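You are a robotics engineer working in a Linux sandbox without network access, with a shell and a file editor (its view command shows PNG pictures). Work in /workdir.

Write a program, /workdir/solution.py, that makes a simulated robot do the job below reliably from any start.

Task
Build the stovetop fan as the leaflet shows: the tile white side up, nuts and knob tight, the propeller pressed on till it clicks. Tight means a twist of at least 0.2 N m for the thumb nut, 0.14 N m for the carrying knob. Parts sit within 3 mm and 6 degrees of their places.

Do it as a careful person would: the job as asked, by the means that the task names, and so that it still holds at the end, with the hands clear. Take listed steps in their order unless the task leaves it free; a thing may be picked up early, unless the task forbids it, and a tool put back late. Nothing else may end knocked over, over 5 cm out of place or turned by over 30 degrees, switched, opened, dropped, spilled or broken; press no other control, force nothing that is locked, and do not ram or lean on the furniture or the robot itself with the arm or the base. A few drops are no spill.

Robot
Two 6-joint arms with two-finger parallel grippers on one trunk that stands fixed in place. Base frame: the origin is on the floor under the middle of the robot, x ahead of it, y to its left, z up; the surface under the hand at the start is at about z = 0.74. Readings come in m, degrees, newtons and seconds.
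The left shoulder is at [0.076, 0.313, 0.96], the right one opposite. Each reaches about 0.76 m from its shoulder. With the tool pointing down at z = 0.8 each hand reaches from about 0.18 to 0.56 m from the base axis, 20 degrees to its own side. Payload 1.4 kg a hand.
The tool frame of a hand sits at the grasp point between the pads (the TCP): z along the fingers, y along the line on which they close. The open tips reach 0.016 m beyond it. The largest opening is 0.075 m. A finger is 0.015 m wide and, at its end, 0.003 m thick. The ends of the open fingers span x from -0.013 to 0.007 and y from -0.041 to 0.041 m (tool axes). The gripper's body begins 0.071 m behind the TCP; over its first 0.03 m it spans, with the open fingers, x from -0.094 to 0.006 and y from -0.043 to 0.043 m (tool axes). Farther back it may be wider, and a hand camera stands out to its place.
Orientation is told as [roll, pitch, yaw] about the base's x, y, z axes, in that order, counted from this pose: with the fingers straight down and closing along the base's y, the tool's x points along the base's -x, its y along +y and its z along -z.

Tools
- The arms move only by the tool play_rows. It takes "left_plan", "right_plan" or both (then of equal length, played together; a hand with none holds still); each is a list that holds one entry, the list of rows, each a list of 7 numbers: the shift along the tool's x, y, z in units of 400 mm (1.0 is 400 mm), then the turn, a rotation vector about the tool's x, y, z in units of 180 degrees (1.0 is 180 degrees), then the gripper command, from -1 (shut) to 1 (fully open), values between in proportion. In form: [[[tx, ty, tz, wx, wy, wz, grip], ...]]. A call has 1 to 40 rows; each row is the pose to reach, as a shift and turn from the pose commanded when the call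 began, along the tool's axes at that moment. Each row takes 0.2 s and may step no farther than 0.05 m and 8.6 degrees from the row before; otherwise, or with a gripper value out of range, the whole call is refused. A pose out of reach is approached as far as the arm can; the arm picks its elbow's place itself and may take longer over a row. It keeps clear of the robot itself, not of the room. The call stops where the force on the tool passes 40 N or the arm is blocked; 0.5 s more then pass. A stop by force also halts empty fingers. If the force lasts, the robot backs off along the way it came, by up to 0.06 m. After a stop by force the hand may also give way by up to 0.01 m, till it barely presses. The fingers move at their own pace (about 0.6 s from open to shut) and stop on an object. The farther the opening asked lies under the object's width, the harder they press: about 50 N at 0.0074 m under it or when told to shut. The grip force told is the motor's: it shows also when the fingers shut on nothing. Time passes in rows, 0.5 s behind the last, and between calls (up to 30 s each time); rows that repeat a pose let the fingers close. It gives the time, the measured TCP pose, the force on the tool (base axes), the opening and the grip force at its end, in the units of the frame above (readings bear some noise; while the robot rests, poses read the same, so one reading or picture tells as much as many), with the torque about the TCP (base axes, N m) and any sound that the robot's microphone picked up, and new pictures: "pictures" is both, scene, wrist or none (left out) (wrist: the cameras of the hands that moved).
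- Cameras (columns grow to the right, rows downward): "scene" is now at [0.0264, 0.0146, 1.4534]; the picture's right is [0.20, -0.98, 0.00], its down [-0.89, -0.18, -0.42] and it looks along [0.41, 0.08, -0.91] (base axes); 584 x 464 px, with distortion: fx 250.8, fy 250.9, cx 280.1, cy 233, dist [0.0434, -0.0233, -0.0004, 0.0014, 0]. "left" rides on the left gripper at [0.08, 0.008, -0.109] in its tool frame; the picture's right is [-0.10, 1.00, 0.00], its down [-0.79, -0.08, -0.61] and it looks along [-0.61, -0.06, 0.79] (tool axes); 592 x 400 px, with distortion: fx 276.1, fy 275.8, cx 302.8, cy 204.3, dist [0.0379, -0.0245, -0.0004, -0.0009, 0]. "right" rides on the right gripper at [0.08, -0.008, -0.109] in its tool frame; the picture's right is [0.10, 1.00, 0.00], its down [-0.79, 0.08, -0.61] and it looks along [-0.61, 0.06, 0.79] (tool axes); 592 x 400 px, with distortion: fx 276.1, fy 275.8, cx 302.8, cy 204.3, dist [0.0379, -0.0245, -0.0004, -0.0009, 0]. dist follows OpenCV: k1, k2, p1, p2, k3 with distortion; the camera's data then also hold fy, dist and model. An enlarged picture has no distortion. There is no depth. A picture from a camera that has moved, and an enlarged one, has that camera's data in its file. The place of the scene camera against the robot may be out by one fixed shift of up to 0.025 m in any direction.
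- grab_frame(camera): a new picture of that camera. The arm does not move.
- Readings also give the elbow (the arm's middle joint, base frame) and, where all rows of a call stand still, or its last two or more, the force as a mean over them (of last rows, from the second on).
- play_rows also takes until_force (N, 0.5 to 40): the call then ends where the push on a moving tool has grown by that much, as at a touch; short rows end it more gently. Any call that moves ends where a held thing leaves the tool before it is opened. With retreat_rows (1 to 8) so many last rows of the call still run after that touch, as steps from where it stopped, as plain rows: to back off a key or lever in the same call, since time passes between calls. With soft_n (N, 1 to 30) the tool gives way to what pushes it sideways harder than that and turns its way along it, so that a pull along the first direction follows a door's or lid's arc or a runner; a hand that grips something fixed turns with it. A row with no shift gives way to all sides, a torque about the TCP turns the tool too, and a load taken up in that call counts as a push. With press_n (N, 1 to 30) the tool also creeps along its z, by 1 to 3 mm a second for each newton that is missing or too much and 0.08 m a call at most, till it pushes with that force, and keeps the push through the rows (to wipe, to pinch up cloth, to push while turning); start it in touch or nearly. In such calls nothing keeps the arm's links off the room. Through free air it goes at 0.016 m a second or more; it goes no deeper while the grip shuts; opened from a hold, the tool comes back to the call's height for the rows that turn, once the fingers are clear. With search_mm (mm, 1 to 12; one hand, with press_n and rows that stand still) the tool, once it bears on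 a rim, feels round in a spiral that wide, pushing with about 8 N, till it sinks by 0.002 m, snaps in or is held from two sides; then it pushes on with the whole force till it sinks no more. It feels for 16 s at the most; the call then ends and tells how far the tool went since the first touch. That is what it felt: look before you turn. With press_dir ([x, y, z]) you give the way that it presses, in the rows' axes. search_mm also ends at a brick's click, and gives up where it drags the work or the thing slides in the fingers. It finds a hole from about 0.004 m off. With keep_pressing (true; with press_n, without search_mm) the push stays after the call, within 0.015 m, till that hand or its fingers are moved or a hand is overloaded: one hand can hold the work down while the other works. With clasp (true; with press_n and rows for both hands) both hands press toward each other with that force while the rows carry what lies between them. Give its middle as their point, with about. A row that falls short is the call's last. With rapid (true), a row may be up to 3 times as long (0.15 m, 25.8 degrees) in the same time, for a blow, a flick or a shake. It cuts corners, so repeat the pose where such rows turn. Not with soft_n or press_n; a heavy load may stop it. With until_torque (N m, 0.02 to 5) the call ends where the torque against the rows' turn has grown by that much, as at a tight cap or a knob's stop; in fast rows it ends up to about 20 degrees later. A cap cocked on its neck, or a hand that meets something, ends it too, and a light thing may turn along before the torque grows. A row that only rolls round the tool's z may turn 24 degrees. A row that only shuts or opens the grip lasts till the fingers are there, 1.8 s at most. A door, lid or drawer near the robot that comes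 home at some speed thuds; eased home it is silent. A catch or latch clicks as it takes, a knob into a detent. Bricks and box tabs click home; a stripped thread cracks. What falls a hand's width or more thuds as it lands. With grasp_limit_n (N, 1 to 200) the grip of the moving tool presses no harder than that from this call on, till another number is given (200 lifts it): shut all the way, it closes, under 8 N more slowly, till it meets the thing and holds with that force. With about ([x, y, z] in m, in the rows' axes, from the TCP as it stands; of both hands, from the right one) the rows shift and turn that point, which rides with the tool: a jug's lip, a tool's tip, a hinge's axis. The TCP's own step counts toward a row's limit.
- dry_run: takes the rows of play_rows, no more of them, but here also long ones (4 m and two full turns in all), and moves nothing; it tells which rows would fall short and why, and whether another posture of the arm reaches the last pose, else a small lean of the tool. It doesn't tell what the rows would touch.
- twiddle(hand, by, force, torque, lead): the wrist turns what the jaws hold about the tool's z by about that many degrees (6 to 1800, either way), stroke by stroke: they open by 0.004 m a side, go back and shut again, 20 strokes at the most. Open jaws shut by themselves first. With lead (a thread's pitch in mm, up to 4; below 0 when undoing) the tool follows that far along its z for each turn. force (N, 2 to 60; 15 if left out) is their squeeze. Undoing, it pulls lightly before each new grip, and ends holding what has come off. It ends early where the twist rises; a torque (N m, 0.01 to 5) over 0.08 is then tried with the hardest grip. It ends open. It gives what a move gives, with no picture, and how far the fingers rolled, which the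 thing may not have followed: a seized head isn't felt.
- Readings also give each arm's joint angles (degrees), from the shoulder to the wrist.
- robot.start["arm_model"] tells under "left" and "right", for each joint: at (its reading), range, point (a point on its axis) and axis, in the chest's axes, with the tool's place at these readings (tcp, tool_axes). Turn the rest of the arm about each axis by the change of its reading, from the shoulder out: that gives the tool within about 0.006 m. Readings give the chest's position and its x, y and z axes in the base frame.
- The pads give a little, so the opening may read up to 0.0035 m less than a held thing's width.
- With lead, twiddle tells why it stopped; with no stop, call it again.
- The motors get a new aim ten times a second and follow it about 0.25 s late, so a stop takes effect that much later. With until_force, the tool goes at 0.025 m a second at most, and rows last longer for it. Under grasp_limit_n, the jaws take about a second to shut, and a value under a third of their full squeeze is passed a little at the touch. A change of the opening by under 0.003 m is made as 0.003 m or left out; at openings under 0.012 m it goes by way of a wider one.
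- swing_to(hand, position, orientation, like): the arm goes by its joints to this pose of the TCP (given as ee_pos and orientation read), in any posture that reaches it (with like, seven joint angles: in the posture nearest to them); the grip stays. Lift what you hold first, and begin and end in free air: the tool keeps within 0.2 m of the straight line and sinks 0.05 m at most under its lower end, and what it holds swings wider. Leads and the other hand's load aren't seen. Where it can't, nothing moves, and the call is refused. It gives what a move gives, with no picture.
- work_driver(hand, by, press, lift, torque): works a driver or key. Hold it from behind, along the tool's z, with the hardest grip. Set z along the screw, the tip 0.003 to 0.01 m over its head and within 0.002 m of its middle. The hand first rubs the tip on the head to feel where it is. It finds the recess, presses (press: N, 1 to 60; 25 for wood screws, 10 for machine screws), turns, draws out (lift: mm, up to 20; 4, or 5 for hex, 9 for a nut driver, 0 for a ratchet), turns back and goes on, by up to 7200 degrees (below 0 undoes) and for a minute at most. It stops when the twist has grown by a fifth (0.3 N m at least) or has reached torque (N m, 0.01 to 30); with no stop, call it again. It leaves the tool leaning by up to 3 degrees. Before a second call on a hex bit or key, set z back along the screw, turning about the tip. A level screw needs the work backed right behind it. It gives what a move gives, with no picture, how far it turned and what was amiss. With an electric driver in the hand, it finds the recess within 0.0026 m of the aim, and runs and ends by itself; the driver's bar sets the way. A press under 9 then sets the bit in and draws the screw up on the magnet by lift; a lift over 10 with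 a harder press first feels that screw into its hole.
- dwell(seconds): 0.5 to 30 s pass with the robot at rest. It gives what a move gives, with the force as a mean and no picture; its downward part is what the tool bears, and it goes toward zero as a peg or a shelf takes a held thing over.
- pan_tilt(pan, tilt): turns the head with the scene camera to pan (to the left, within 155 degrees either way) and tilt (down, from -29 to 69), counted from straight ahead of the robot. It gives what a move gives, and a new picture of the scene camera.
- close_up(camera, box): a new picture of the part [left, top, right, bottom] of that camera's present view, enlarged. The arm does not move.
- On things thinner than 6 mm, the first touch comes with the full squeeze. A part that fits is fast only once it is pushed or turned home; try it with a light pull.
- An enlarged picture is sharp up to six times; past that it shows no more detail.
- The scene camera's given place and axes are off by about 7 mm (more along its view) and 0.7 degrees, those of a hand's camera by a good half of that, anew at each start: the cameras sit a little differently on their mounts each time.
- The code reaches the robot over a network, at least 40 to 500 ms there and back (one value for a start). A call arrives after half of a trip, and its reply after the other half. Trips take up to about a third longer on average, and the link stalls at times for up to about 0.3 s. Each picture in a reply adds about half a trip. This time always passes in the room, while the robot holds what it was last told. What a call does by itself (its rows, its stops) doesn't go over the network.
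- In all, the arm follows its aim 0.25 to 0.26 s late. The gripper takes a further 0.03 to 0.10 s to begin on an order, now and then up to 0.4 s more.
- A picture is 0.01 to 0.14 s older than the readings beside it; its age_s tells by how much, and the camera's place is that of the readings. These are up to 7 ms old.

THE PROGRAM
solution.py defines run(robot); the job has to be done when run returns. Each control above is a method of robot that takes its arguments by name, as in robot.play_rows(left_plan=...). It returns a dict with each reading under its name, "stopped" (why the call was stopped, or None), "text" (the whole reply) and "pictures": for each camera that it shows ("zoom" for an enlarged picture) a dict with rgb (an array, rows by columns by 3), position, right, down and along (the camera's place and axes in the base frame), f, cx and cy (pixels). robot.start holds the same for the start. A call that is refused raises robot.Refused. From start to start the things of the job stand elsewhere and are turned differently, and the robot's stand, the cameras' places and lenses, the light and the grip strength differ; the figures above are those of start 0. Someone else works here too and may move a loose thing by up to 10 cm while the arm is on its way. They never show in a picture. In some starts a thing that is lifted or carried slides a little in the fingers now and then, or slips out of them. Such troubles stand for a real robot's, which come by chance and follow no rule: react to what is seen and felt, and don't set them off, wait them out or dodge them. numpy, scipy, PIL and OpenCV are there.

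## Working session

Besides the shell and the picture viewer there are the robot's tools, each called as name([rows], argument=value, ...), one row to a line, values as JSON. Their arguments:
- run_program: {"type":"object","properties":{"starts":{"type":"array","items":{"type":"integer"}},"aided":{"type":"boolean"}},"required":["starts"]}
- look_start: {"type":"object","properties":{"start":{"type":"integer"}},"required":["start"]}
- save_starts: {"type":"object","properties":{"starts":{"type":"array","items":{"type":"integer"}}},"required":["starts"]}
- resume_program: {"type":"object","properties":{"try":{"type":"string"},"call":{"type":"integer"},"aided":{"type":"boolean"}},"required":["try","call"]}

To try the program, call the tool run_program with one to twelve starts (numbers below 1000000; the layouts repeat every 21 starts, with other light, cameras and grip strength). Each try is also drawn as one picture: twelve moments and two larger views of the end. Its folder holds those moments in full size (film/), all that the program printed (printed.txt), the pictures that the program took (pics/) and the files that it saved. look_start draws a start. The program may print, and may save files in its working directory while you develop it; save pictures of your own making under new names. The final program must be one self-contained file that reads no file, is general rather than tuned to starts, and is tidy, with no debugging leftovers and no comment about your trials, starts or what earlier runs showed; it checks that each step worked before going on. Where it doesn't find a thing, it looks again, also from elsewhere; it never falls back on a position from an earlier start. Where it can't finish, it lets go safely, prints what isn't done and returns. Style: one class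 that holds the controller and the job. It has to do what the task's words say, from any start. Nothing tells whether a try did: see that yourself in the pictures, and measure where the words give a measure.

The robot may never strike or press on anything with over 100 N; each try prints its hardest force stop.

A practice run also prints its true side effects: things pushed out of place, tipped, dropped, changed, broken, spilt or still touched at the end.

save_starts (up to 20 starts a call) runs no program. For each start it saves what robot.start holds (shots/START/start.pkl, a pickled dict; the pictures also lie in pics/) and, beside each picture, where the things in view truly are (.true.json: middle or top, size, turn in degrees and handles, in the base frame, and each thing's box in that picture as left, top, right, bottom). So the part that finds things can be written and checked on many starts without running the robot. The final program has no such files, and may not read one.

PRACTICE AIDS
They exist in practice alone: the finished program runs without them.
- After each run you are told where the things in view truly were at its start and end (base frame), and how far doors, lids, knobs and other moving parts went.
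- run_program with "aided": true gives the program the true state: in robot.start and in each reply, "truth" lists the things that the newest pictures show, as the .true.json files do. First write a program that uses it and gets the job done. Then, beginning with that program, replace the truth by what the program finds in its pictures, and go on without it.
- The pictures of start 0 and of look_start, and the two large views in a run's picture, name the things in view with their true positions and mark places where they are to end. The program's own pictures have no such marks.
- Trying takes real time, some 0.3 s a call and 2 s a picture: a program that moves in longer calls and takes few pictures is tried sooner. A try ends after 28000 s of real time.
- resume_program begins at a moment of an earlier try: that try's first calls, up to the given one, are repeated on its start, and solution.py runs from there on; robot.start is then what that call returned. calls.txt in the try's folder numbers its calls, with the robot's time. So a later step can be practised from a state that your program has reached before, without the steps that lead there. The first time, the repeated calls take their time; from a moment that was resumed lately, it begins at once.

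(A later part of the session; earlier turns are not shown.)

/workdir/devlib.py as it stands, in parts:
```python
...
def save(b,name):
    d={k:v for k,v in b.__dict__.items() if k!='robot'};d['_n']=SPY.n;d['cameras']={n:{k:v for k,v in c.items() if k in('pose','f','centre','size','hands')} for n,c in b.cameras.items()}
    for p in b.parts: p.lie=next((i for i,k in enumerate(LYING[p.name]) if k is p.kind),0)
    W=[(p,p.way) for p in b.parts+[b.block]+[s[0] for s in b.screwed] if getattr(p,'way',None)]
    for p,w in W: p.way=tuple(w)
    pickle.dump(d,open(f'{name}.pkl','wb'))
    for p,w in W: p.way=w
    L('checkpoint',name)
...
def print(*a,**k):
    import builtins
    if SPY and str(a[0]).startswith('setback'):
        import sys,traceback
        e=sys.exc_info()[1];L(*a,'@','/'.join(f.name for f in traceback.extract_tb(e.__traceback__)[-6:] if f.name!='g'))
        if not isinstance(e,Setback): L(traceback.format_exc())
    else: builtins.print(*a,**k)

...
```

View /workdir/tmp/a.png

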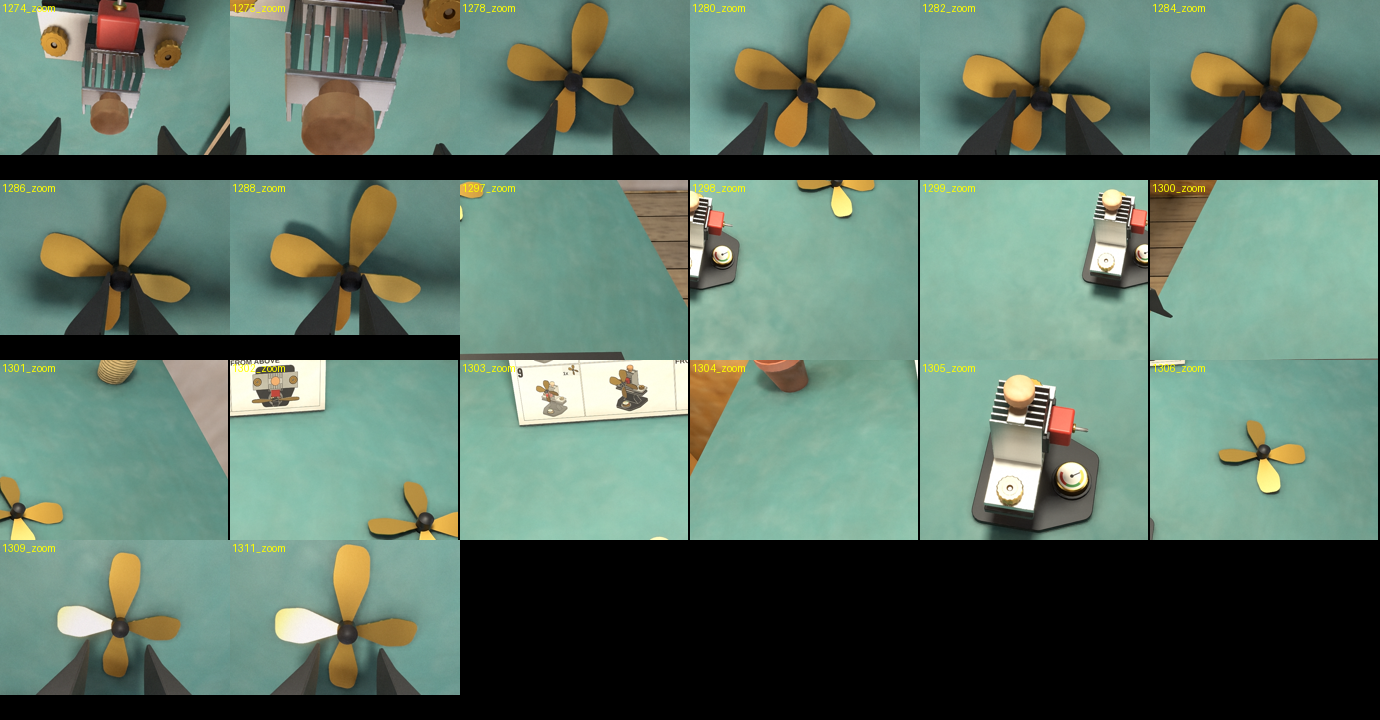

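```bash
cd /workdir && cat src/l_looking.py
```

```text
    # ------------------------------------------------------------ looking

    def camera(self, name):
        """That camera's whole view as it is now, without a new picture."""
        if name == "scene":
            return dict(self.cameras[name], pose=self.cameras[name]["pose"] @ self.head_error)
        return dict(self.cameras[name], pose=self.tool(self.arms[name]) @ self.arms[name].mount)

    def zoom(self, name, points, margin):
        """An enlarged picture of these points and of a margin round them."""
        view = self.camera(name)
        pixels, depth = project(view, points)
        size, spare = view["size"], (margin * view["f"] / depth)[:, None]
        low, high = np.clip((pixels - spare).min(0), 0, size), np.clip((pixels + spare).max(0), 0, size)
        half = size * np.clip(np.max((high - low) / size), 1 / 6, .98) / 2
        middle = np.clip((low + high) / 2, half, size - half)
        reply = self.call("close_up", camera=name, box=[int(v) for v in (*(middle - half), *(middle + half))])
        picture = make_picture(reply["pictures"]["zoom"])
        if name in self.arms:    # the camera's given pose tells the joint angles with less noise than the readings
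            arm = self.arms[name]
            arm.looks += 1
            arm.told_mount = blend(arm.told_mount, inv(arm.read) @ picture["pose"], 1 / min(arm.looks, 12))
            arm.q = inverse(name, picture["pose"] @ inv(arm.told_mount))
        pose = self.camera(name)["pose"]
        hands = [moved(gripper_shape(arm.width), inv(pose) @ self.tool(arm)) for arm in self.arms.values()]
        return dict(picture, pose=pose, hands=[planes for hand in hands for planes in hand["solids"][:-1]])

    def blockers(self, without=()):
        """The solids, other than the hands, that may hide something."""
        solids = TRUNK["solids"][:1]
        for part in self.parts:
            if part.pose is not None and not any(part is other for other in without):
                pose = part.pose if part.hand is None else self.tool(part.hand) @ part.in_hand
                solids += [planes @ inv(pose) for planes in part.shape["solids"]]
        return solids

    def find_mount(self, arm):
        """Finds where the hand's camera truly sits from the outline of the fingers."""
        for azimuth in (0, -30, 30):
            self.travel(arm, shift(200, 300 * SIDES[arm.side], 950) @ pointing(azimuth, 10))
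            self.grip(arm, 50)
            outline, tool = finger_outline(arm.width), self.tool(arm)
            picture = dict(self.zoom(arm.side, apply(tool, outline["point"]), 10), hands=[])
            guesses = [tool @ shift(*arm.mount[:3, 2] * depth) for depth in range(-18, 19, 6)]
            pose, quality = search_pose(outline, guesses, [picture], leeway([8, 8, 8, .15, .15, .15]), reach=12)
            if quality > .6:
                arm.mount = inv(pose) @ picture["pose"]
                return
        raise Setback(f"the {arm.side} camera does not show the fingers")

    def viewpoint(self, arm, point, swing, tilt, nearest):
        """A free pose from which the hand's camera looks at the point, or None."""
        room, azimuth = self.room(arm), heading(point - shoulder(arm.side)) + swing
        for distance, more in itertools.product(np.arange(nearest, 420, 30), (0, 10, 20, 30)):
            pose = shift(*point) @ pointing(azimuth, tilt + more) @ shift(*-apply(arm.mount, [0, 0, distance]))
            q = self.joints(arm, pose)
            if joint_margin(q) > 2 and q[2] > BENT and room(q) > 30:
                return pose
        return None

    def visit(self, arm, viewpoint):
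        """Goes to a viewpoint and takes the fingers out of the picture."""
        self.travel(arm, viewpoint)
        if arm.opening < OPEN:
            self.grip(arm, OPEN)

    def survey(self):
        """Parks the arms and finds the parts and the leaflet with the scene camera."""
        for arm in self.arms.values():
            self.park(arm)
        corners = [[[x + dx, y + dy, TABLE] for dx in (0, 340) for dy in (0, 320)]
                   for x in (200, 540) for y in range(-640, 640, 320)]
        chart = table_map([self.zoom("scene", np.array(points), 8) for points in corners])
        ground = cv2.fillConvexPoly(np.zeros(chart.shape[:2], np.uint8), largest_patch(chart[..., 0] < .1), 1)
        paper = ground * ((chart[..., 0] > .12) & (chart[..., 2] > .2))
        paper[:20] = cv2.morphologyEx(paper[:20], cv2.MORPH_CLOSE, np.ones((1, 91)))    # joins the leaflet's panels
        sheet = largest_patch(paper)
        self.clutter = []
        if cv2.contourArea(sheet) > 100 ** 2:
            cv2.fillConvexPoly(ground, sheet, 0)
            self.clutter = leaflet_solids(MAP_CORNER - sheet[:, ::-1])
        self.ground = cv2.erode(ground, np.ones((9, 9)))
        before = [(part.name, part.kind, part.pose) for part in self.parts if part.pose is not None]
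        self.fallen |= {part.name for part in self.parts if part.pose is None and self.places}
        for part in self.parts:
            part.pose = part.pose if part.fitted else None
        for part in sorted(self.parts, key=lambda part: part.name in self.fallen):
            if not part.fitted or part is self.foot and not any(self.sight(part, "scene", reach) for reach in (8, 80)):
                self.spot(part, "scene", chart)
        for name, kind, pose in before:    # what does not show now may be hidden where it last was
            unseen = [part for part in self.parts if part.name == name and part.pose is None]
            seen = [part for part in self.parts if part.name == name and part.pose is not None]
            if unseen and all(np.abs(part.pose - pose)[:2, 3].max() > 15 for part in seen):
                self.lay(unseen[0], kind, pose)

    def lay(self, part, kind, pose):
        """Notes how and where a part lies."""
        part.shape = part.shape if kind is part.kind else kind.shape
        part.kind, part.pose = kind, pose

    def search(self, part):
        """Looks for a part with the hands' cameras, over one stretch of the table after another."""
        self.fallen.add(part.name)
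        for arm in self.arms.values():
            self.park(self.other(arm))
            for x, y in ((420, 60), (620, 130), (620, 380), (380, 330)):
                point = np.array([x, y * SIDES[arm.side], TABLE])
                tool = self.viewpoint(arm, point, 0, 10, 330)
                if tool is not None:
                    self.visit(arm, tool)
                    self.spot(part, arm.side, table_map([self.zoom(arm.side, point[None], 400)]))
                    if part.pose is not None:
                        return
        raise Setback(f"the {part.name} is not to be seen")

    def spot(self, part, name, chart):
        """Tries the likeliest patches of that camera's map for the part, and notes its pose, or None."""
        eye, taken = self.camera(name)["pose"][:3, 3], np.zeros_like(self.ground)
        for other in self.parts:
            if other is not part and other.pose is not None:
                cv2.fillConvexPoly(taken, cv2.convexHull(map_pixels(apply(other.pose, other.shape["point"]), eye)), 1)
        allowed = (self.ground > cv2.dilate(taken, np.ones((7, 7)))) & IN_REACH
        kinds = LYING[part.name] if part.name in self.fallen else [KINDS[part.name]]
        best = (.42 if name == "scene" else .55, kinds[0], None)
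        for kind in kinds[:2]:
            for point in colour_spots(chart, allowed, kind.colour, kind.spread, kind.size, 4):
                if best[0] < .66:
                    best = max(best, *self.recognise(part, kinds, name, point), key=lambda fit: fit[0])
        self.lay(part, *best[1:])

    def recognise(self, part, kinds, name, toward):
        """Looks toward a point for the part. For each kind that it may lie as, gives the share of edges
        found, that kind and the pose."""
        picture, fits = self.zoom(name, toward[None], part.kind.size + 20), []
        eye = picture["pose"][:3, 3]
        for kind in kinds:
            point = eye + (toward - eye) * (TABLE + kind.middle[2] - eye[2]) / (toward[2] - eye[2])
            guesses = [shift(*point) @ turn(Z, yaw) @ shift(*-kind.middle)
                       for yaw in np.arange(0, max(kind.period, 1), 8 if kind.size > 50 else 12)]
            pose, quality = search_pose(part.shape if part is self.foot else kind.shape, guesses, [picture],
                                        leeway([50, 50, self.head_doubt, .5, .5, 10]), self.blockers([part]),
                                        reach=8 + kind.size / 4, tries=8, level=TABLE)
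            if kind.white is not None and kind.white != is_white(picture, apply(pose, Z * kind.top)):
                quality -= .15
            fits.append((quality, kind, pose))
        return fits

    def sight(self, part, name, reach, stiffness=None):
        """Looks at a standing part and notes its pose. Gives the picture if the part showed in it."""
        picture = self.zoom(name, apply(part.pose, part.shape["point"]), reach + 3)
        stiffness = leeway([30, 30, 2.5, .7, .7, 10 if part.kind.period else .01]) if stiffness is None else stiffness
        yaws = np.linspace(-1, 1, 2 * int(reach / 8) + 1) * reach / 3 if part.kind.period and reach >= 8 else [0]
        guesses = [part.pose @ turn(Z, yaw) for yaw in yaws]
        pose, quality = search_pose(part.shape, guesses, [picture], stiffness, self.blockers([part]), reach, 5,
                                    part.pose[2, 3])
        if quality < SEEN:
            return None
        part.pose = pose
        return picture

    def approach(self, part, arm, reach):
        """Looks at the part that the hand is about to take; if it is not there, it counts as lost."""
        picture = self.sight(part, arm.side, reach)
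        if picture is None:
            part.pose = None
            raise Setback(f"the {part.name} is not where it was")
        return picture

    def walk_round(self, part):
        """Takes a hand's camera to one close view of the part after another; yields the arm each time."""
        arms = sorted(self.arms.values(), key=lambda arm: np.linalg.norm(part.pose[:3, 3] - shoulder(arm.side)))
        for arm, swing in itertools.product(arms, (0, -40, 40)):
            tool = self.viewpoint(arm, apply(part.pose, part.kind.middle), swing, 10, 200)
            if tool is not None:
                self.park(self.other(arm))
                self.visit(arm, tool)
                yield arm

    def examine(self, part):
        """Finds out from close by how a part lies that may have fallen."""
        point, views = apply(part.pose, part.kind.middle), []
        for arm in self.walk_round(part):
            fits = self.recognise(part, LYING[part.name], arm.side, point)
            if max(fit[0] for fit in fits) > SEEN:
                views.append(fits)
                totals = np.sum([[fit[0] for fit in view] for view in views], 0)
                self.lay(part, *max((view[np.argmax(totals)] for view in views), key=lambda fit: fit[0])[1:])
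                if np.ptp(np.sort(totals)[-2:]) > .14:
                    break
        if not views:
            part.pose = None
            raise Setback(f"the {part.name} is not where it seemed to be")

    def find_front(self, block):
        """Only its pocket tells the block's front from its back: looks for that till it is sure."""
        evidence = 0
        for arm in self.walk_round(block):
            picture, blockers = self.approach(block, arm, 22), self.blockers([block])
            for sign, yaw in ((1, 0), (-1, 180)):
                evidence += sign * pocket_evidence(block.shape, block.pose @ turn(Z, yaw), picture, blockers)
            if abs(evidence) > 8:
                break
        block.pose = block.pose @ turn(Z, 180 * (evidence < 0))

    def catch_sight(self, arm, doubt):
        """The foot's pose as seen from the hand's camera, or None. Each reading of the wrist may be off
        by the doubt, in degrees."""
        foot = self.foot
        picture = self.zoom(arm.side, apply(foot.pose, foot.shape["point"]), 10 + 4 * doubt)
        known = ([picture], leeway([50, 50, 50, 5, 5, 10]), self.blockers([foot]))
        guesses = [self.tool(arm) @ inv(self.tool(arm, arm.q + [0, 0, 0, *errors])) @ foot.pose
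                   for errors in itertools.product(np.linspace(-doubt, doubt, 5 if doubt > 5 else 3), repeat=3)]
        pose = search_pose(foot.shape, guesses, *known, 20, 8)[0]
        pose, quality = search_pose(foot.shape, [pose @ turn(Z, yaw) for yaw in (-3, 0, 3)], *known, 8, 5)
        return inv(picture["pose"]) @ pose if quality > SEEN + .08 else None

    def calibrate(self):
        """Looks at the foot with all cameras, and works out by how much the joint readings and the
        scene camera's given pose are off."""
        foot, place = self.foot, len(self.places)
        if self.sight(foot, "scene", 15, leeway([50, 50, 50, 1, 1, 10])):
            seen = inv(self.camera("scene")["pose"]) @ foot.pose
            self.views.append((place, None, self.cameras["scene"]["pose"], seen))
        self.places.append(foot.pose)
        self.adjust()
        for arm in self.arms.values():
            before = count = sum(view[1] is arm for view in self.views)
            for swing, tilt in ((0, 0), (-40, 0), (40, 0), (0, 25), (-30, 20), (30, 20)):
                pose = self.viewpoint(arm, apply(foot.pose, foot.kind.middle), swing, tilt, 240)
                if pose is None or count >= max(4, before + 2):
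                    continue
                self.visit(arm, pose)
                seen = self.catch_sight(arm, 2.5 if count else 10)
                if seen is not None:
                    self.views.append((place, arm, arm.q, seen))
                    self.adjust()
                    count += 1
            self.park(arm)
            if count < 2:
                raise Setback(f"the {arm.side} camera does not show the foot")

    def adjust(self):
        """Fits the joints' offsets, the scene camera's error and the foot's places to all views."""
        def unpack(values):
            self.arms["left"].offsets, self.arms["right"].offsets = values[:6], values[6:12]
            self.head_error = from_twist(values[12:18])
            return [standing(*place) for place in values[18:].reshape(-1, 3)]

        def misfit(values):
            places, misses = unpack(values), [values[:18] / DOUBTS]
            for place, arm, reading, seen in self.views:
                camera = reading @ self.head_error if arm is None else self.tool(arm, reading) @ arm.mount
                spread = [1.5, 1.5, 4, 1, 1, .4] if arm is None else [1, 1, 1, .35, .35, .3]
                misses.append(to_twist(inv(places[place]) @ camera @ seen) / spread)
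            return np.concatenate(misses)

        guess = np.r_[np.zeros(18), np.ravel([[*pose[:2, 3], heading(pose[:3, 0])] for pose in self.places])]
        self.places = unpack(least_squares(misfit, guess, loss="soft_l1", f_scale=2).x)
        self.foot.pose, self.head_doubt = self.places[-1], 4
```

```bash
cd /workdir && cat src/m_handling.py
```

```text
    # ------------------------------------------------------------ picking up and putting down

    def resting(self, part):
        """The pose of a loose part, level and, unless it lies on the fan, on the table."""
        x, y, _ = apply(inv(self.foot.pose), part.pose[:3, 3])
        on_fan = self.foot.fitted and part is not self.foot and abs(x) < 75 and -87 < y < 50
        return upright(part.pose, max(part.pose[2, 3], TABLE + 8) if on_fan else TABLE)

    def efforts(self, part, pose, ways, spare, opening, obstacles=None):
        """Yields those ways to grip the part that have room at this pose, and how awkward they are."""
        on_fan = [self.foot] if pose[2, 3] > TABLE + 4 else []
        obstacles, balls = obstacles or self.obstacles([part, *on_fan], 7), np.r_[gripper_balls(opening), SIGHT]
        close = [(part.shape, pose), *[(fan.shape, fan.pose) for fan in on_fan]]
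        near = pack([planes @ inv(place) for shape, place in close for planes in shape["solids"]])
        for way in ways:
            arm, hold = self.arms[way.side], pose @ grasp(part.kind, way)
            q = self.joints(arm, hold)
            if joint_margin(q) <= spare:
                continue
            over = self.joints(arm, backed(hold) if on_fan else shift(z=15) @ backed(hold))
            margin = min(joint_margin(q), joint_margin(over) + 3)
            if margin > spare:
                placed, raised = (arm_balls(arm.side, angles + arm.offsets, balls) for angles in (q, over))
                if clearance(np.r_[placed, raised], obstacles) > 1.5 and clearance(placed[:-len(SIGHT)], near) > 1.5:
                    yield way, abs(way.tilt) + 2 * max(0, 20 - margin) + abs(q[5]) / 8 + abs(q[4] - 90) / 8

    def usable(self, part, pose, ways, spare=4, choice=25, opening=None, obstacles=None):
        """Those ways to grip the part that have room at this pose, the easiest first. The more
        setbacks a step has had, the more the order is left to chance."""
        rated = {way: effort + self.random.uniform(0, 5 * self.setbacks)
                 for way, effort in self.efforts(part, pose, ways, spare, opening or part.kind.opening, obstacles)}
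        return [way for way in sorted(rated, key=rated.get) if rated[way] < min(rated.values()) + choice]

    def grips(self, part, obstacles=None):
        """The few easiest ways in which each hand can grip the part where it stands."""
        pose = self.resting(part)
        return [way for side in SIDES
                for way in self.usable(part, pose, self.ways(part, TILTS, [side]), obstacles=obstacles)[:4]]

    def ways(self, part, tilts=TILTS, sides=SIDES):
        return [Way(side, azimuth, tilt) for side in sides for azimuth in part.kind.azimuths for tilt in tilts]

    def in_site(self, part, pose):
        """Whether the part would be in the way of the fan or of the hand in front of it, or be boxed in by the fan."""
        x, y, _ = apply(inv(SITE) @ pose, part.shape["point"][::8]).T
        if np.any((np.abs(x) < 100) & (y > -230) & (y < 95)):
            return True
        return np.hypot(x, y).min() < 200 and not any(self.efforts(
            part, pose, self.ways(part, (20, 35, 0)), 8, part.kind.opening, self.obstacles(self.parts, 7, FAN_ROOM)))

    def is_vacant(self, part, pose, keep_clear):
        """Whether the part can stand at this pose, clear of the other parts, some points and the building site."""
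        points = apply(pose, part.shape["point"][::8])[:, :2]
        others = [apply(other.pose, other.shape["point"][::8]) for other in self.parts
                  if other is not part and other.pose is not None and other.hand is None]
        return (all(cdist(points, other[:, :2]).min() > 35 for other in [*others, *keep_clear])
                and (part is self.foot or not self.in_site(part, pose)))

    def plan_hop(self, part, ways, wanted=None, keep_clear=()):
        """One of the ways to grip the part, and a place to put it from which it can be gripped as
        wanted, or at least more easily than now."""
        @functools.cache
        def worth(x, y, yaw):
            pose = standing(x, y, yaw)
            if not self.is_vacant(part, pose, keep_clear):
                return 0
            return 2 if wanted is None or any(self.efforts(part, pose, wanted, 14, part.kind.opening)) else 1

        spots = sorted(SPOTS, key=lambda spot: np.linalg.norm(spot - part.pose[:2, 3]))
        best = (-np.inf, None, None)
        for spot, way in itertools.product(spots, ways):
            outward = heading(spot - shoulder(way.side)[:2]) - way.azimuth
            for swing in (0, -20, 20, -40, 40, -60, 60, -70, 70, -85, 85):
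                pose = standing(*spot, outward + swing)
                merit = worth(*spot, (outward + swing) * bool(part.kind.period))
                score = self.random.random() * 30 - np.linalg.norm(spot - [400, 0]) / 5 + abs(swing) / 4
                if (merit == 2 or merit and score > best[0]) and self.usable(part, pose, [way], 8):
                    if merit == 2:
                        return way, pose
                    best = (score, way, pose)
        if best[1] is None:
            raise Setback(f"there is no place to put the {part.name}")
        return best[1:]

    def hop(self, part, wanted=None, keep_clear=()):
        """Moves a part on the table toward where it can be gripped as wanted."""
        ways = self.grips(part)
        if ways:
            way, pose = self.plan_hop(part, ways, wanted, keep_clear)
            self.pick(part, way)
            self.put(part, pose)
        elif keep_clear:
            raise Setback(f"no hand can take the {part.name}")
        else:
            self.make_reachable(part)

    def make_reachable(self, part):
        """For a part that no hand can grip: moves aside what is in the way, or draws the part nearer."""
        others = [other for other in self.parts if other is not part and not other.fitted and other.pose is not None]
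        pose, choices = self.resting(part), []
        holds = [(self.arms[way.side], pose @ grasp(part.kind, way))
                 for way in self.grips(part, self.obstacles([part, *others], 7))]
        courses = [(arm, [hold, shift(z=15) @ backed(hold)], np.r_[gripper_balls(part.kind.opening), SIGHT])
                   for arm, hold in holds]
        for arm, tools, balls in courses or self.drags(part):
            swept = np.concatenate([arm_balls(arm.side, inverse(arm.side, tool), balls) for tool in tools])
            blockers = [other for other in others
                        if clearance(swept, pack(moved(other.shape, other.pose)["solids"])) < 10]
            choices.append((sum(other.kind.size for other in blockers), blockers, swept, arm, tools))
        if not choices:
            raise Setback(f"no hand can reach the {part.name}")
        _, blockers, swept, arm, tools = min(choices, key=lambda choice: choice[0])
        if blockers:
            self.hop(blockers[0], None, [swept[swept[:, 2] - swept[:, 3] < TABLE + 110]])
        else:
            self.draw_nearer(part, arm, tools)

    def drags(self, part):
        """Yields the ways to draw the part nearer, with the shut fingers sloping over its far edge: the
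        arm, the poses of its tool, and the balls of all that moves."""
        pose, points = self.resting(part), part.shape["point"]
        crown = apply(pose, points[np.abs(points[:, 2] - part.kind.top) < 5])
        middle = apply(pose, [*part.kind.grip[:2], part.kind.top])
        for tilt, arm, swing, roll in itertools.product((52, 58, 64, 70), self.arms.values(), (0, -20, 20), (90, -90)):
            frame = standing(*middle[:2], heading(middle - shoulder(arm.side)) + swing, middle[2])
            edge = max(apply(inv(frame), crown), key=lambda point: (abs(point[1]) < 8, point @ [1, 0, 1.4]))
            tool = frame @ shift(edge[0] + 8, 0, edge[2] - 1.5) @ pointing(0, tilt) @ turn(Z, roll) @ shift(z=-TIP[2])
            tools = [shift(*-frame[:3, 0] * distance) @ tool for distance in (0, 35, 70)]
            clear = clearance(arm_balls(arm.side, inverse(arm.side, tool), BODY), pack([TABLE_TOP])) > 2
            if clear and all(joint_margin(self.joints(arm, tool)) > 2 for tool in tools):
                yield arm, tools, np.r_[gripper_balls(0), part_balls(part.shape, inv(tool) @ pose)]

    def draw_nearer(self, part, arm, tools):
        """Presses the shut fingers lightly on the far edge of the part and draws it along the table."""
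        believed, way = part.pose[:3, 3], (tools[-1] - tools[0])[:3, 3]
        self.park(self.other(arm))
        self.grip(arm, 0)
        for move, up, reach in ((self.travel, 40, 22), (self.slide, 12, 6)):
            move(arm, shift(*part.pose[:3, 3] - believed + up * Z) @ tools[0])
            self.approach(part, arm, reach)
        tool = shift(*part.pose[:3, 3] - believed) @ tools[0]
        self.slide(arm, tool, .2, False)
        self.bear(arm, -3.5 * Z, [0, 0, TIP[2]])
        self.slide(arm, tool, .2, False)
        self.slide(arm, shift(*way) @ tool, .15, False)
        self.ease(arm)
        self.slide(arm, shift(z=40) @ self.tool(arm))
        part.pose = shift(*way) @ part.pose
        self.approach(part, arm, 25)

    def tip_over(self, part):
        """Takes a fallen part with the tool sloping one way, and puts it down with the tool sloping the
        other way. Where the slopes fall short of a quarter turn, it comes down a little cocked."""
        way = self.fetch(part, tipping_ways(part.kind))
        change = turn(Z, way.azimuth + 180 * (way.tilt < 0)) @ part.kind.rest @ inv(part.kind.onto.rest)
        part.in_hand, part.hold = part.in_hand @ change, inv(change) @ part.hold
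        self.lay(part, part.kind.onto, part.pose)
        tilt = steepest(part.kind, way.tilt - min(90, angle_between(change[:3, 2], Z)) * np.sign(way.tilt))
        part.way = Way(way.side, round(heading(part.hold[:3, 1]) - 90), tilt)
        place = self.plan_hop(part, [part.way], tipping_ways(part.kind) if part.kind.onto else None)[1]
        pose = place @ grasp(part.kind, part.way) @ part.in_hand
        self.put(part, shift(z=TABLE - apply(pose, part.shape["point"])[:, 2].min()) @ pose)

    def make_ready(self, part):
        """Finds a part that is lost, and sets it upright if it has fallen over."""
        if part.pose is None:
            self.search(part)
        if part.name in self.fallen and len(LYING[part.name]) > 1:
            self.examine(part)
        while part.kind.onto:
            self.tip_over(part)
        if part is self.block:
            self.find_front(part)

    def fetch(self, part, wanted):
        """Gets the part into a hand in one of the wanted ways, with regrips on the table as needed."""
        for _ in range(7):
            ways = self.usable(part, self.resting(part), wanted, 8)
            if ways:
                self.pick(part, ways[0])
                return ways[0]
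            self.hop(part, wanted)
        raise Setback(f"the {part.name} does not come to lie as needed")

    def pick(self, part, way):
        arm, kind = self.arms[way.side], part.kind
        hold, self.handled = grasp(kind, way), part.name
        self.park(self.other(arm))
        self.grip(arm, kind.opening)
        self.travel(arm, shift(z=15) @ backed(part.pose @ hold))
        self.approach(part, arm, 22)
        self.slide(arm, backed(upright(part.pose) @ hold))
        self.approach(part, arm, 6)
        self.slide(arm, upright(part.pose) @ hold, free=False)
        for attempt in range(8):
            if not self.sight(part, arm.side, 3):
                raise Setback(f"the {part.name} is not between the fingers")
            goal = upright(part.pose) @ hold
            miss = (apply(goal, kind.pad) - apply(self.tool(arm), kind.pad)) * [1, 1, 2]
            if np.linalg.norm(miss) < 1.8 + attempt / 5 + kind.size / 100:
                break
            self.nudge(arm, goal, kind.pad, np.diag([1, 1, 2, .7, .7, .7]), False)
        self.grip(arm, 0)
        part.in_hand, part.hold = centred(inv(self.tool(arm)) @ upright(part.pose), hold), hold
        part.hand, part.way, part.width, part.clarity, part.fitted, arm.load = arm, way, arm.width, .8, False, part
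        arm.bare_sag, arm.moves = arm.sag, np.full(6, 0 if kind.size > 50 else 2)
        self.inspect(arm, doubt=4)
        self.slide(arm, shift(z=40) @ self.tool(arm) @ shift(z=-10))
        self.inspect(arm, doubt=4)

    def inspect(self, arm, picture=None, strict=True, doubt=.5):
        """Checks that the hand holds its part, and finds how it sits between the fingers. It is taken
        to have slid by no more than the doubt, unless a pose farther off fits much better."""
        part = arm.load
        if arm.width < 3 or strict and not part.kind.width - 5 < arm.width < part.kind.widest + 2.5:
            raise Setback(f"the fingers do not hold the {part.name}")
        picture = picture or self.zoom(arm.side, apply(self.tool(arm) @ part.in_hand, part.shape["point"]), 6)
        pad = self.tool(arm) @ shift(*part.kind.pad)
        pose, expected = self.tool(arm) @ part.in_hand, self.tool(arm) @ centred(part.in_hand, part.hold)

        def known(slid):
            return [picture], leeway([slid, .4, slid, .7, min(4, 2 * slid), 1], inv(pose) @ pad), self.blockers([part])

        found, quality = fit_pose(part.shape, pose, *known(doubt), .55 + doubt / 8, expected)
        if quality < part.clarity - .1:
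            guesses = [pad @ turn(Y, angle) @ inv(pad) @ pose for angle in range(-20, 21, 5)]
            other, merit = max(fit_pose(part.shape, pose, *known(4), 3, expected),
                               search_pose(part.shape, guesses, *known(4)), key=lambda fit: fit[1])
            if merit > quality + .1:
                found, quality = other, merit
        if quality >= SEEN - .07:
            part.in_hand, part.clarity = inv(self.tool(arm)) @ found, quality
        elif strict:
            raise Setback(f"the {part.name} does not show between the fingers")

    def put(self, part, pose):
        """Stands the held part on the table."""
        arm = part.hand
        self.travel(arm, shift(z=30) @ pose @ inv(part.in_hand))
        self.inspect(arm, strict=False)
        self.slide(arm, shift(z=6) @ pose @ inv(part.in_hand))
        self.slide(arm, shift(z=-4) @ pose @ inv(part.in_hand), .1, False)
        self.release(arm, part.kind.opening)
        part.pose, part.fitted = upright(part.pose, TABLE), False
        self.withdraw(arm)
        self.approach(part, arm, 10)

    def release(self, arm, opening):
        part = arm.load
        part.pose, part.hand, part.fitted, arm.load = self.tool(arm) @ part.in_hand, None, True, None
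        arm.sag = arm.bare_sag
        self.let_go(arm, opening)

    def withdraw(self, arm):
        self.slide(arm, backed(self.tool(arm)))

    def set_up_foot(self):
        """Clears the building site and stands the foot on it."""
        for part in self.parts[1:] * 3:
            if part.pose is not None and self.in_site(part, self.resting(part)):
                self.hop(part)
        self.make_ready(self.foot)
        self.fetch(self.foot, self.usable(self.foot, SITE, self.ways(self.foot), 8, 100))
        self.put(self.foot, SITE)
        self.calibrate()
        self.foot.fitted = True
```

```bash
cd /workdir && sed -n 1276,1451p runs/077_start113/calls.txt | awk '{printf "%s %s %s; ", $1,$2,substr($4,1,1)}'; echo; python3 - <<'EOF'
import glob
from PIL import Image, ImageDraw
fs=sorted(glob.glob('/workdir/runs/077_start113/pics/*.png'),key=lambda f:int(f.split('/')[-1].split('_')[0]))
fs=[f for f in fs if 1326<=int(f.split('/')[-1].split('_')[0])]
print(len(fs),[f.split('/')[-1].split('_')[0] for f in fs])
fs=fs[::3][:42]
im=Image.new('RGB',(6*230,7*180))
for i,f in enumerate(fs):
    a=Image.open(f).convert('RGB');a.thumbnail((230,180));ImageDraw.Draw(a).text((2,2),f.split('/')[-1][:-4],fill='yellow');im.paste(a,(i%6*230,i//6*180))
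im.save('/workdir/tmp/a.png')
EOF
```

```text
1276 2360.2 c; 1277 2362.8 p; 1278 2363.0 c; 1279 2363.4 c; 1280 2363.7 c; 1281 2364.3 c; 1282 2364.6 c; 1283 2366.8 p; 1284 2367.0 c; 1285 2367.3 c; 1286 2367.7 c; 1287 2368.3 c; 1288 2368.6 c; 1289 2371.2 p; 1290 2371.4 c; 1291 2371.8 c; 1292 2372.0 c; 1293 2372.7 c; 1294 2373.1 c; 1295 2375.5 p; 1296 2375.7 c; 1297 2376.0 c; 1298 2376.3 c; 1299 2376.9 c; 1300 2377.2 c; 1301 2379.6 p; 1302 2379.8 c; 1303 2380.1 c; 1304 2380.5 c; 1305 2381.1 c; 1306 2381.4 c; 1307 2383.7 p; 1308 2383.9 c; 1309 2384.2 c; 1310 2384.5 c; 1311 2385.2 c; 1312 2385.6 c; 1313 2387.7 p; 1314 2387.9 c; 1315 2388.3 c; 1316 2388.6 c; 1317 2389.2 c; 1318 2389.5 c; 1319 2391.6 p; 1320 2391.8 c; 1321 2392.2 c; 1322 2392.4 c; 1323 2393.0 c; 1324 2393.3 c; 1325 2395.5 p; 1326 2395.7 c; 1327 2396.1 c; 1328 2396.4 c; 1329 2397.1 c; 1330 2397.4 c; 1331 2398.9 p; 1332 2408.4 p; 1333 2409.5 p; 1334 2409.7 c; 1335 2410.1 c; 1336 2415.1 p; 1337 2415.2 c; 1338 2415.5 c; 1339 2417.5 p; 1340 2420.2 p; 1341 2422.9 p; 1342 2425.7 p; 1343 2428.4 p; 1344 2431.2 p; 1345 2433.9 p; 1346 2436.6 p; 1347 2439.3 p; 1348 2442.0 p; 1349 2443.0 p; 1350 2444.1 p; 1351 2444.9 p; 1352 2446.0 p; 1353 2448.6 p; 1354 2451.7 p; 1355 2459.1 p; 1356 2459.3 c; 1357 2459.7 c; 1358 2466.2 p; 1359 2467.3 p; 1360 2467.6 c; 1361 2467.8 c; 1362 2473.1 p; 1363 2480.9 p; 1364 2481.1 c; 1365 2481.4 c; 1366 2486.2 p; 1367 2486.4 c; 1368 2486.7 c; 1369 2488.6 p; 1370 2488.8 c; 1371 2489.1 c; 1372 2491.0 p; 1373 2491.2 c; 1374 2491.5 c; 1375 2493.6 p; 1376 2499.9 p; 1377 2500.8 p; 1378 2501.9 p; 1379 2504.8 p; 1380 2505.1 c; 1381 2505.4 c; 1382 2509.2 p; 1383 2516.4 p; 1384 2516.7 c; 1385 2516.9 c; 1386 2520.8 p; 1387 2521.0 c; 1388 2521.3 c; 1389 2523.3 p; 1390 2523.4 c; 1391 2523.7 c; 1392 2525.6 p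; 1393 2525.8 c; 1394 2526.1 c; 1395 2528.0 p; 1396 2528.2 c; 1397 2528.6 c; 1398 2530.4 p; 1399 2530.7 c; 1400 2531.0 c; 1401 2532.5 p; 1402 2534.4 p; 1403 2534.6 c; 1404 2534.9 c; 1405 2538.1 p; 1406 2538.3 c; 1407 2538.6 c; 1408 2540.2 p; 1409 2541.5 p; 1410 2542.5 p; 1411 2543.5 p; 1412 2544.3 p; 1413 2545.5 p; 1414 2546.6 p; 1415 2548.7 p; 1416 2550.2 p; 1417 2559.3 p; 1418 2561.4 p; 1419 2561.7 c; 1420 2562.0 c; 1421 2565.8 p; 1422 2566.0 c; 1423 2566.3 c; 1424 2567.8 p; 1425 2569.7 p; 1426 2569.9 c; 1427 2570.2 c; 1428 2573.7 p; 1429 2573.9 c; 1430 2574.2 c; 1431 2576.1 p; 1432 2576.3 c; 1433 2576.6 c; 1434 2578.6 p; 1435 2578.8 c; 1436 2579.1 c; 1437 2581.1 p; 1438 2581.3 c; 1439 2581.6 c; 1440 2583.2 p; 1441 2584.5 p; 1442 2585.3 p; 1443 2586.3 p; 1444 2587.2 p; 1445 2588.5 p; 1446 2590.6 p; 1447 2591.5 p; 1448 2592.5 p; 1449 2593.6 p; 1450 2596.1 p; 1451 2601.7 p; 
107 ['1329', '1330', '1331', '1332', '1333', '1334', '1335', '1336', '1337', '1339', '1340', '1341', '1342', '1343', '1345', '1346', '1347', '1348', '1349', '1351', '1352', '1353', '1354', '1355', '1358', '1359', '1360', '1361', '1362', '1364', '1365', '1366', '1367', '1368', '1370', '1371', '1372', '1373', '1374', '1376', '1377', '1378', '1379', '1380', '1382', '1383', '1384', '1385', '1386', '1388', '1389', '1390', '1391', '1392', '1394', '1395', '1396', '1397', '1398', '1402', '1403', '1405', '1406', '1424', '1425', '1428', '1429', '1432', '1433', '1435', '1436', '1438', '1439', '1441', '1442', '1449', '1450', '1453', '1454', '1456', '1457', '1459', '1460', '1462', '1463', '1465', '1466', '1468', '1469', '1472', '1473', '1475', '1476', '1488', '1489', '1491', '1492', '1495', '1496', '1498', '1499', '1501', '1502', '1504', '1505', '1507', '1508']
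```

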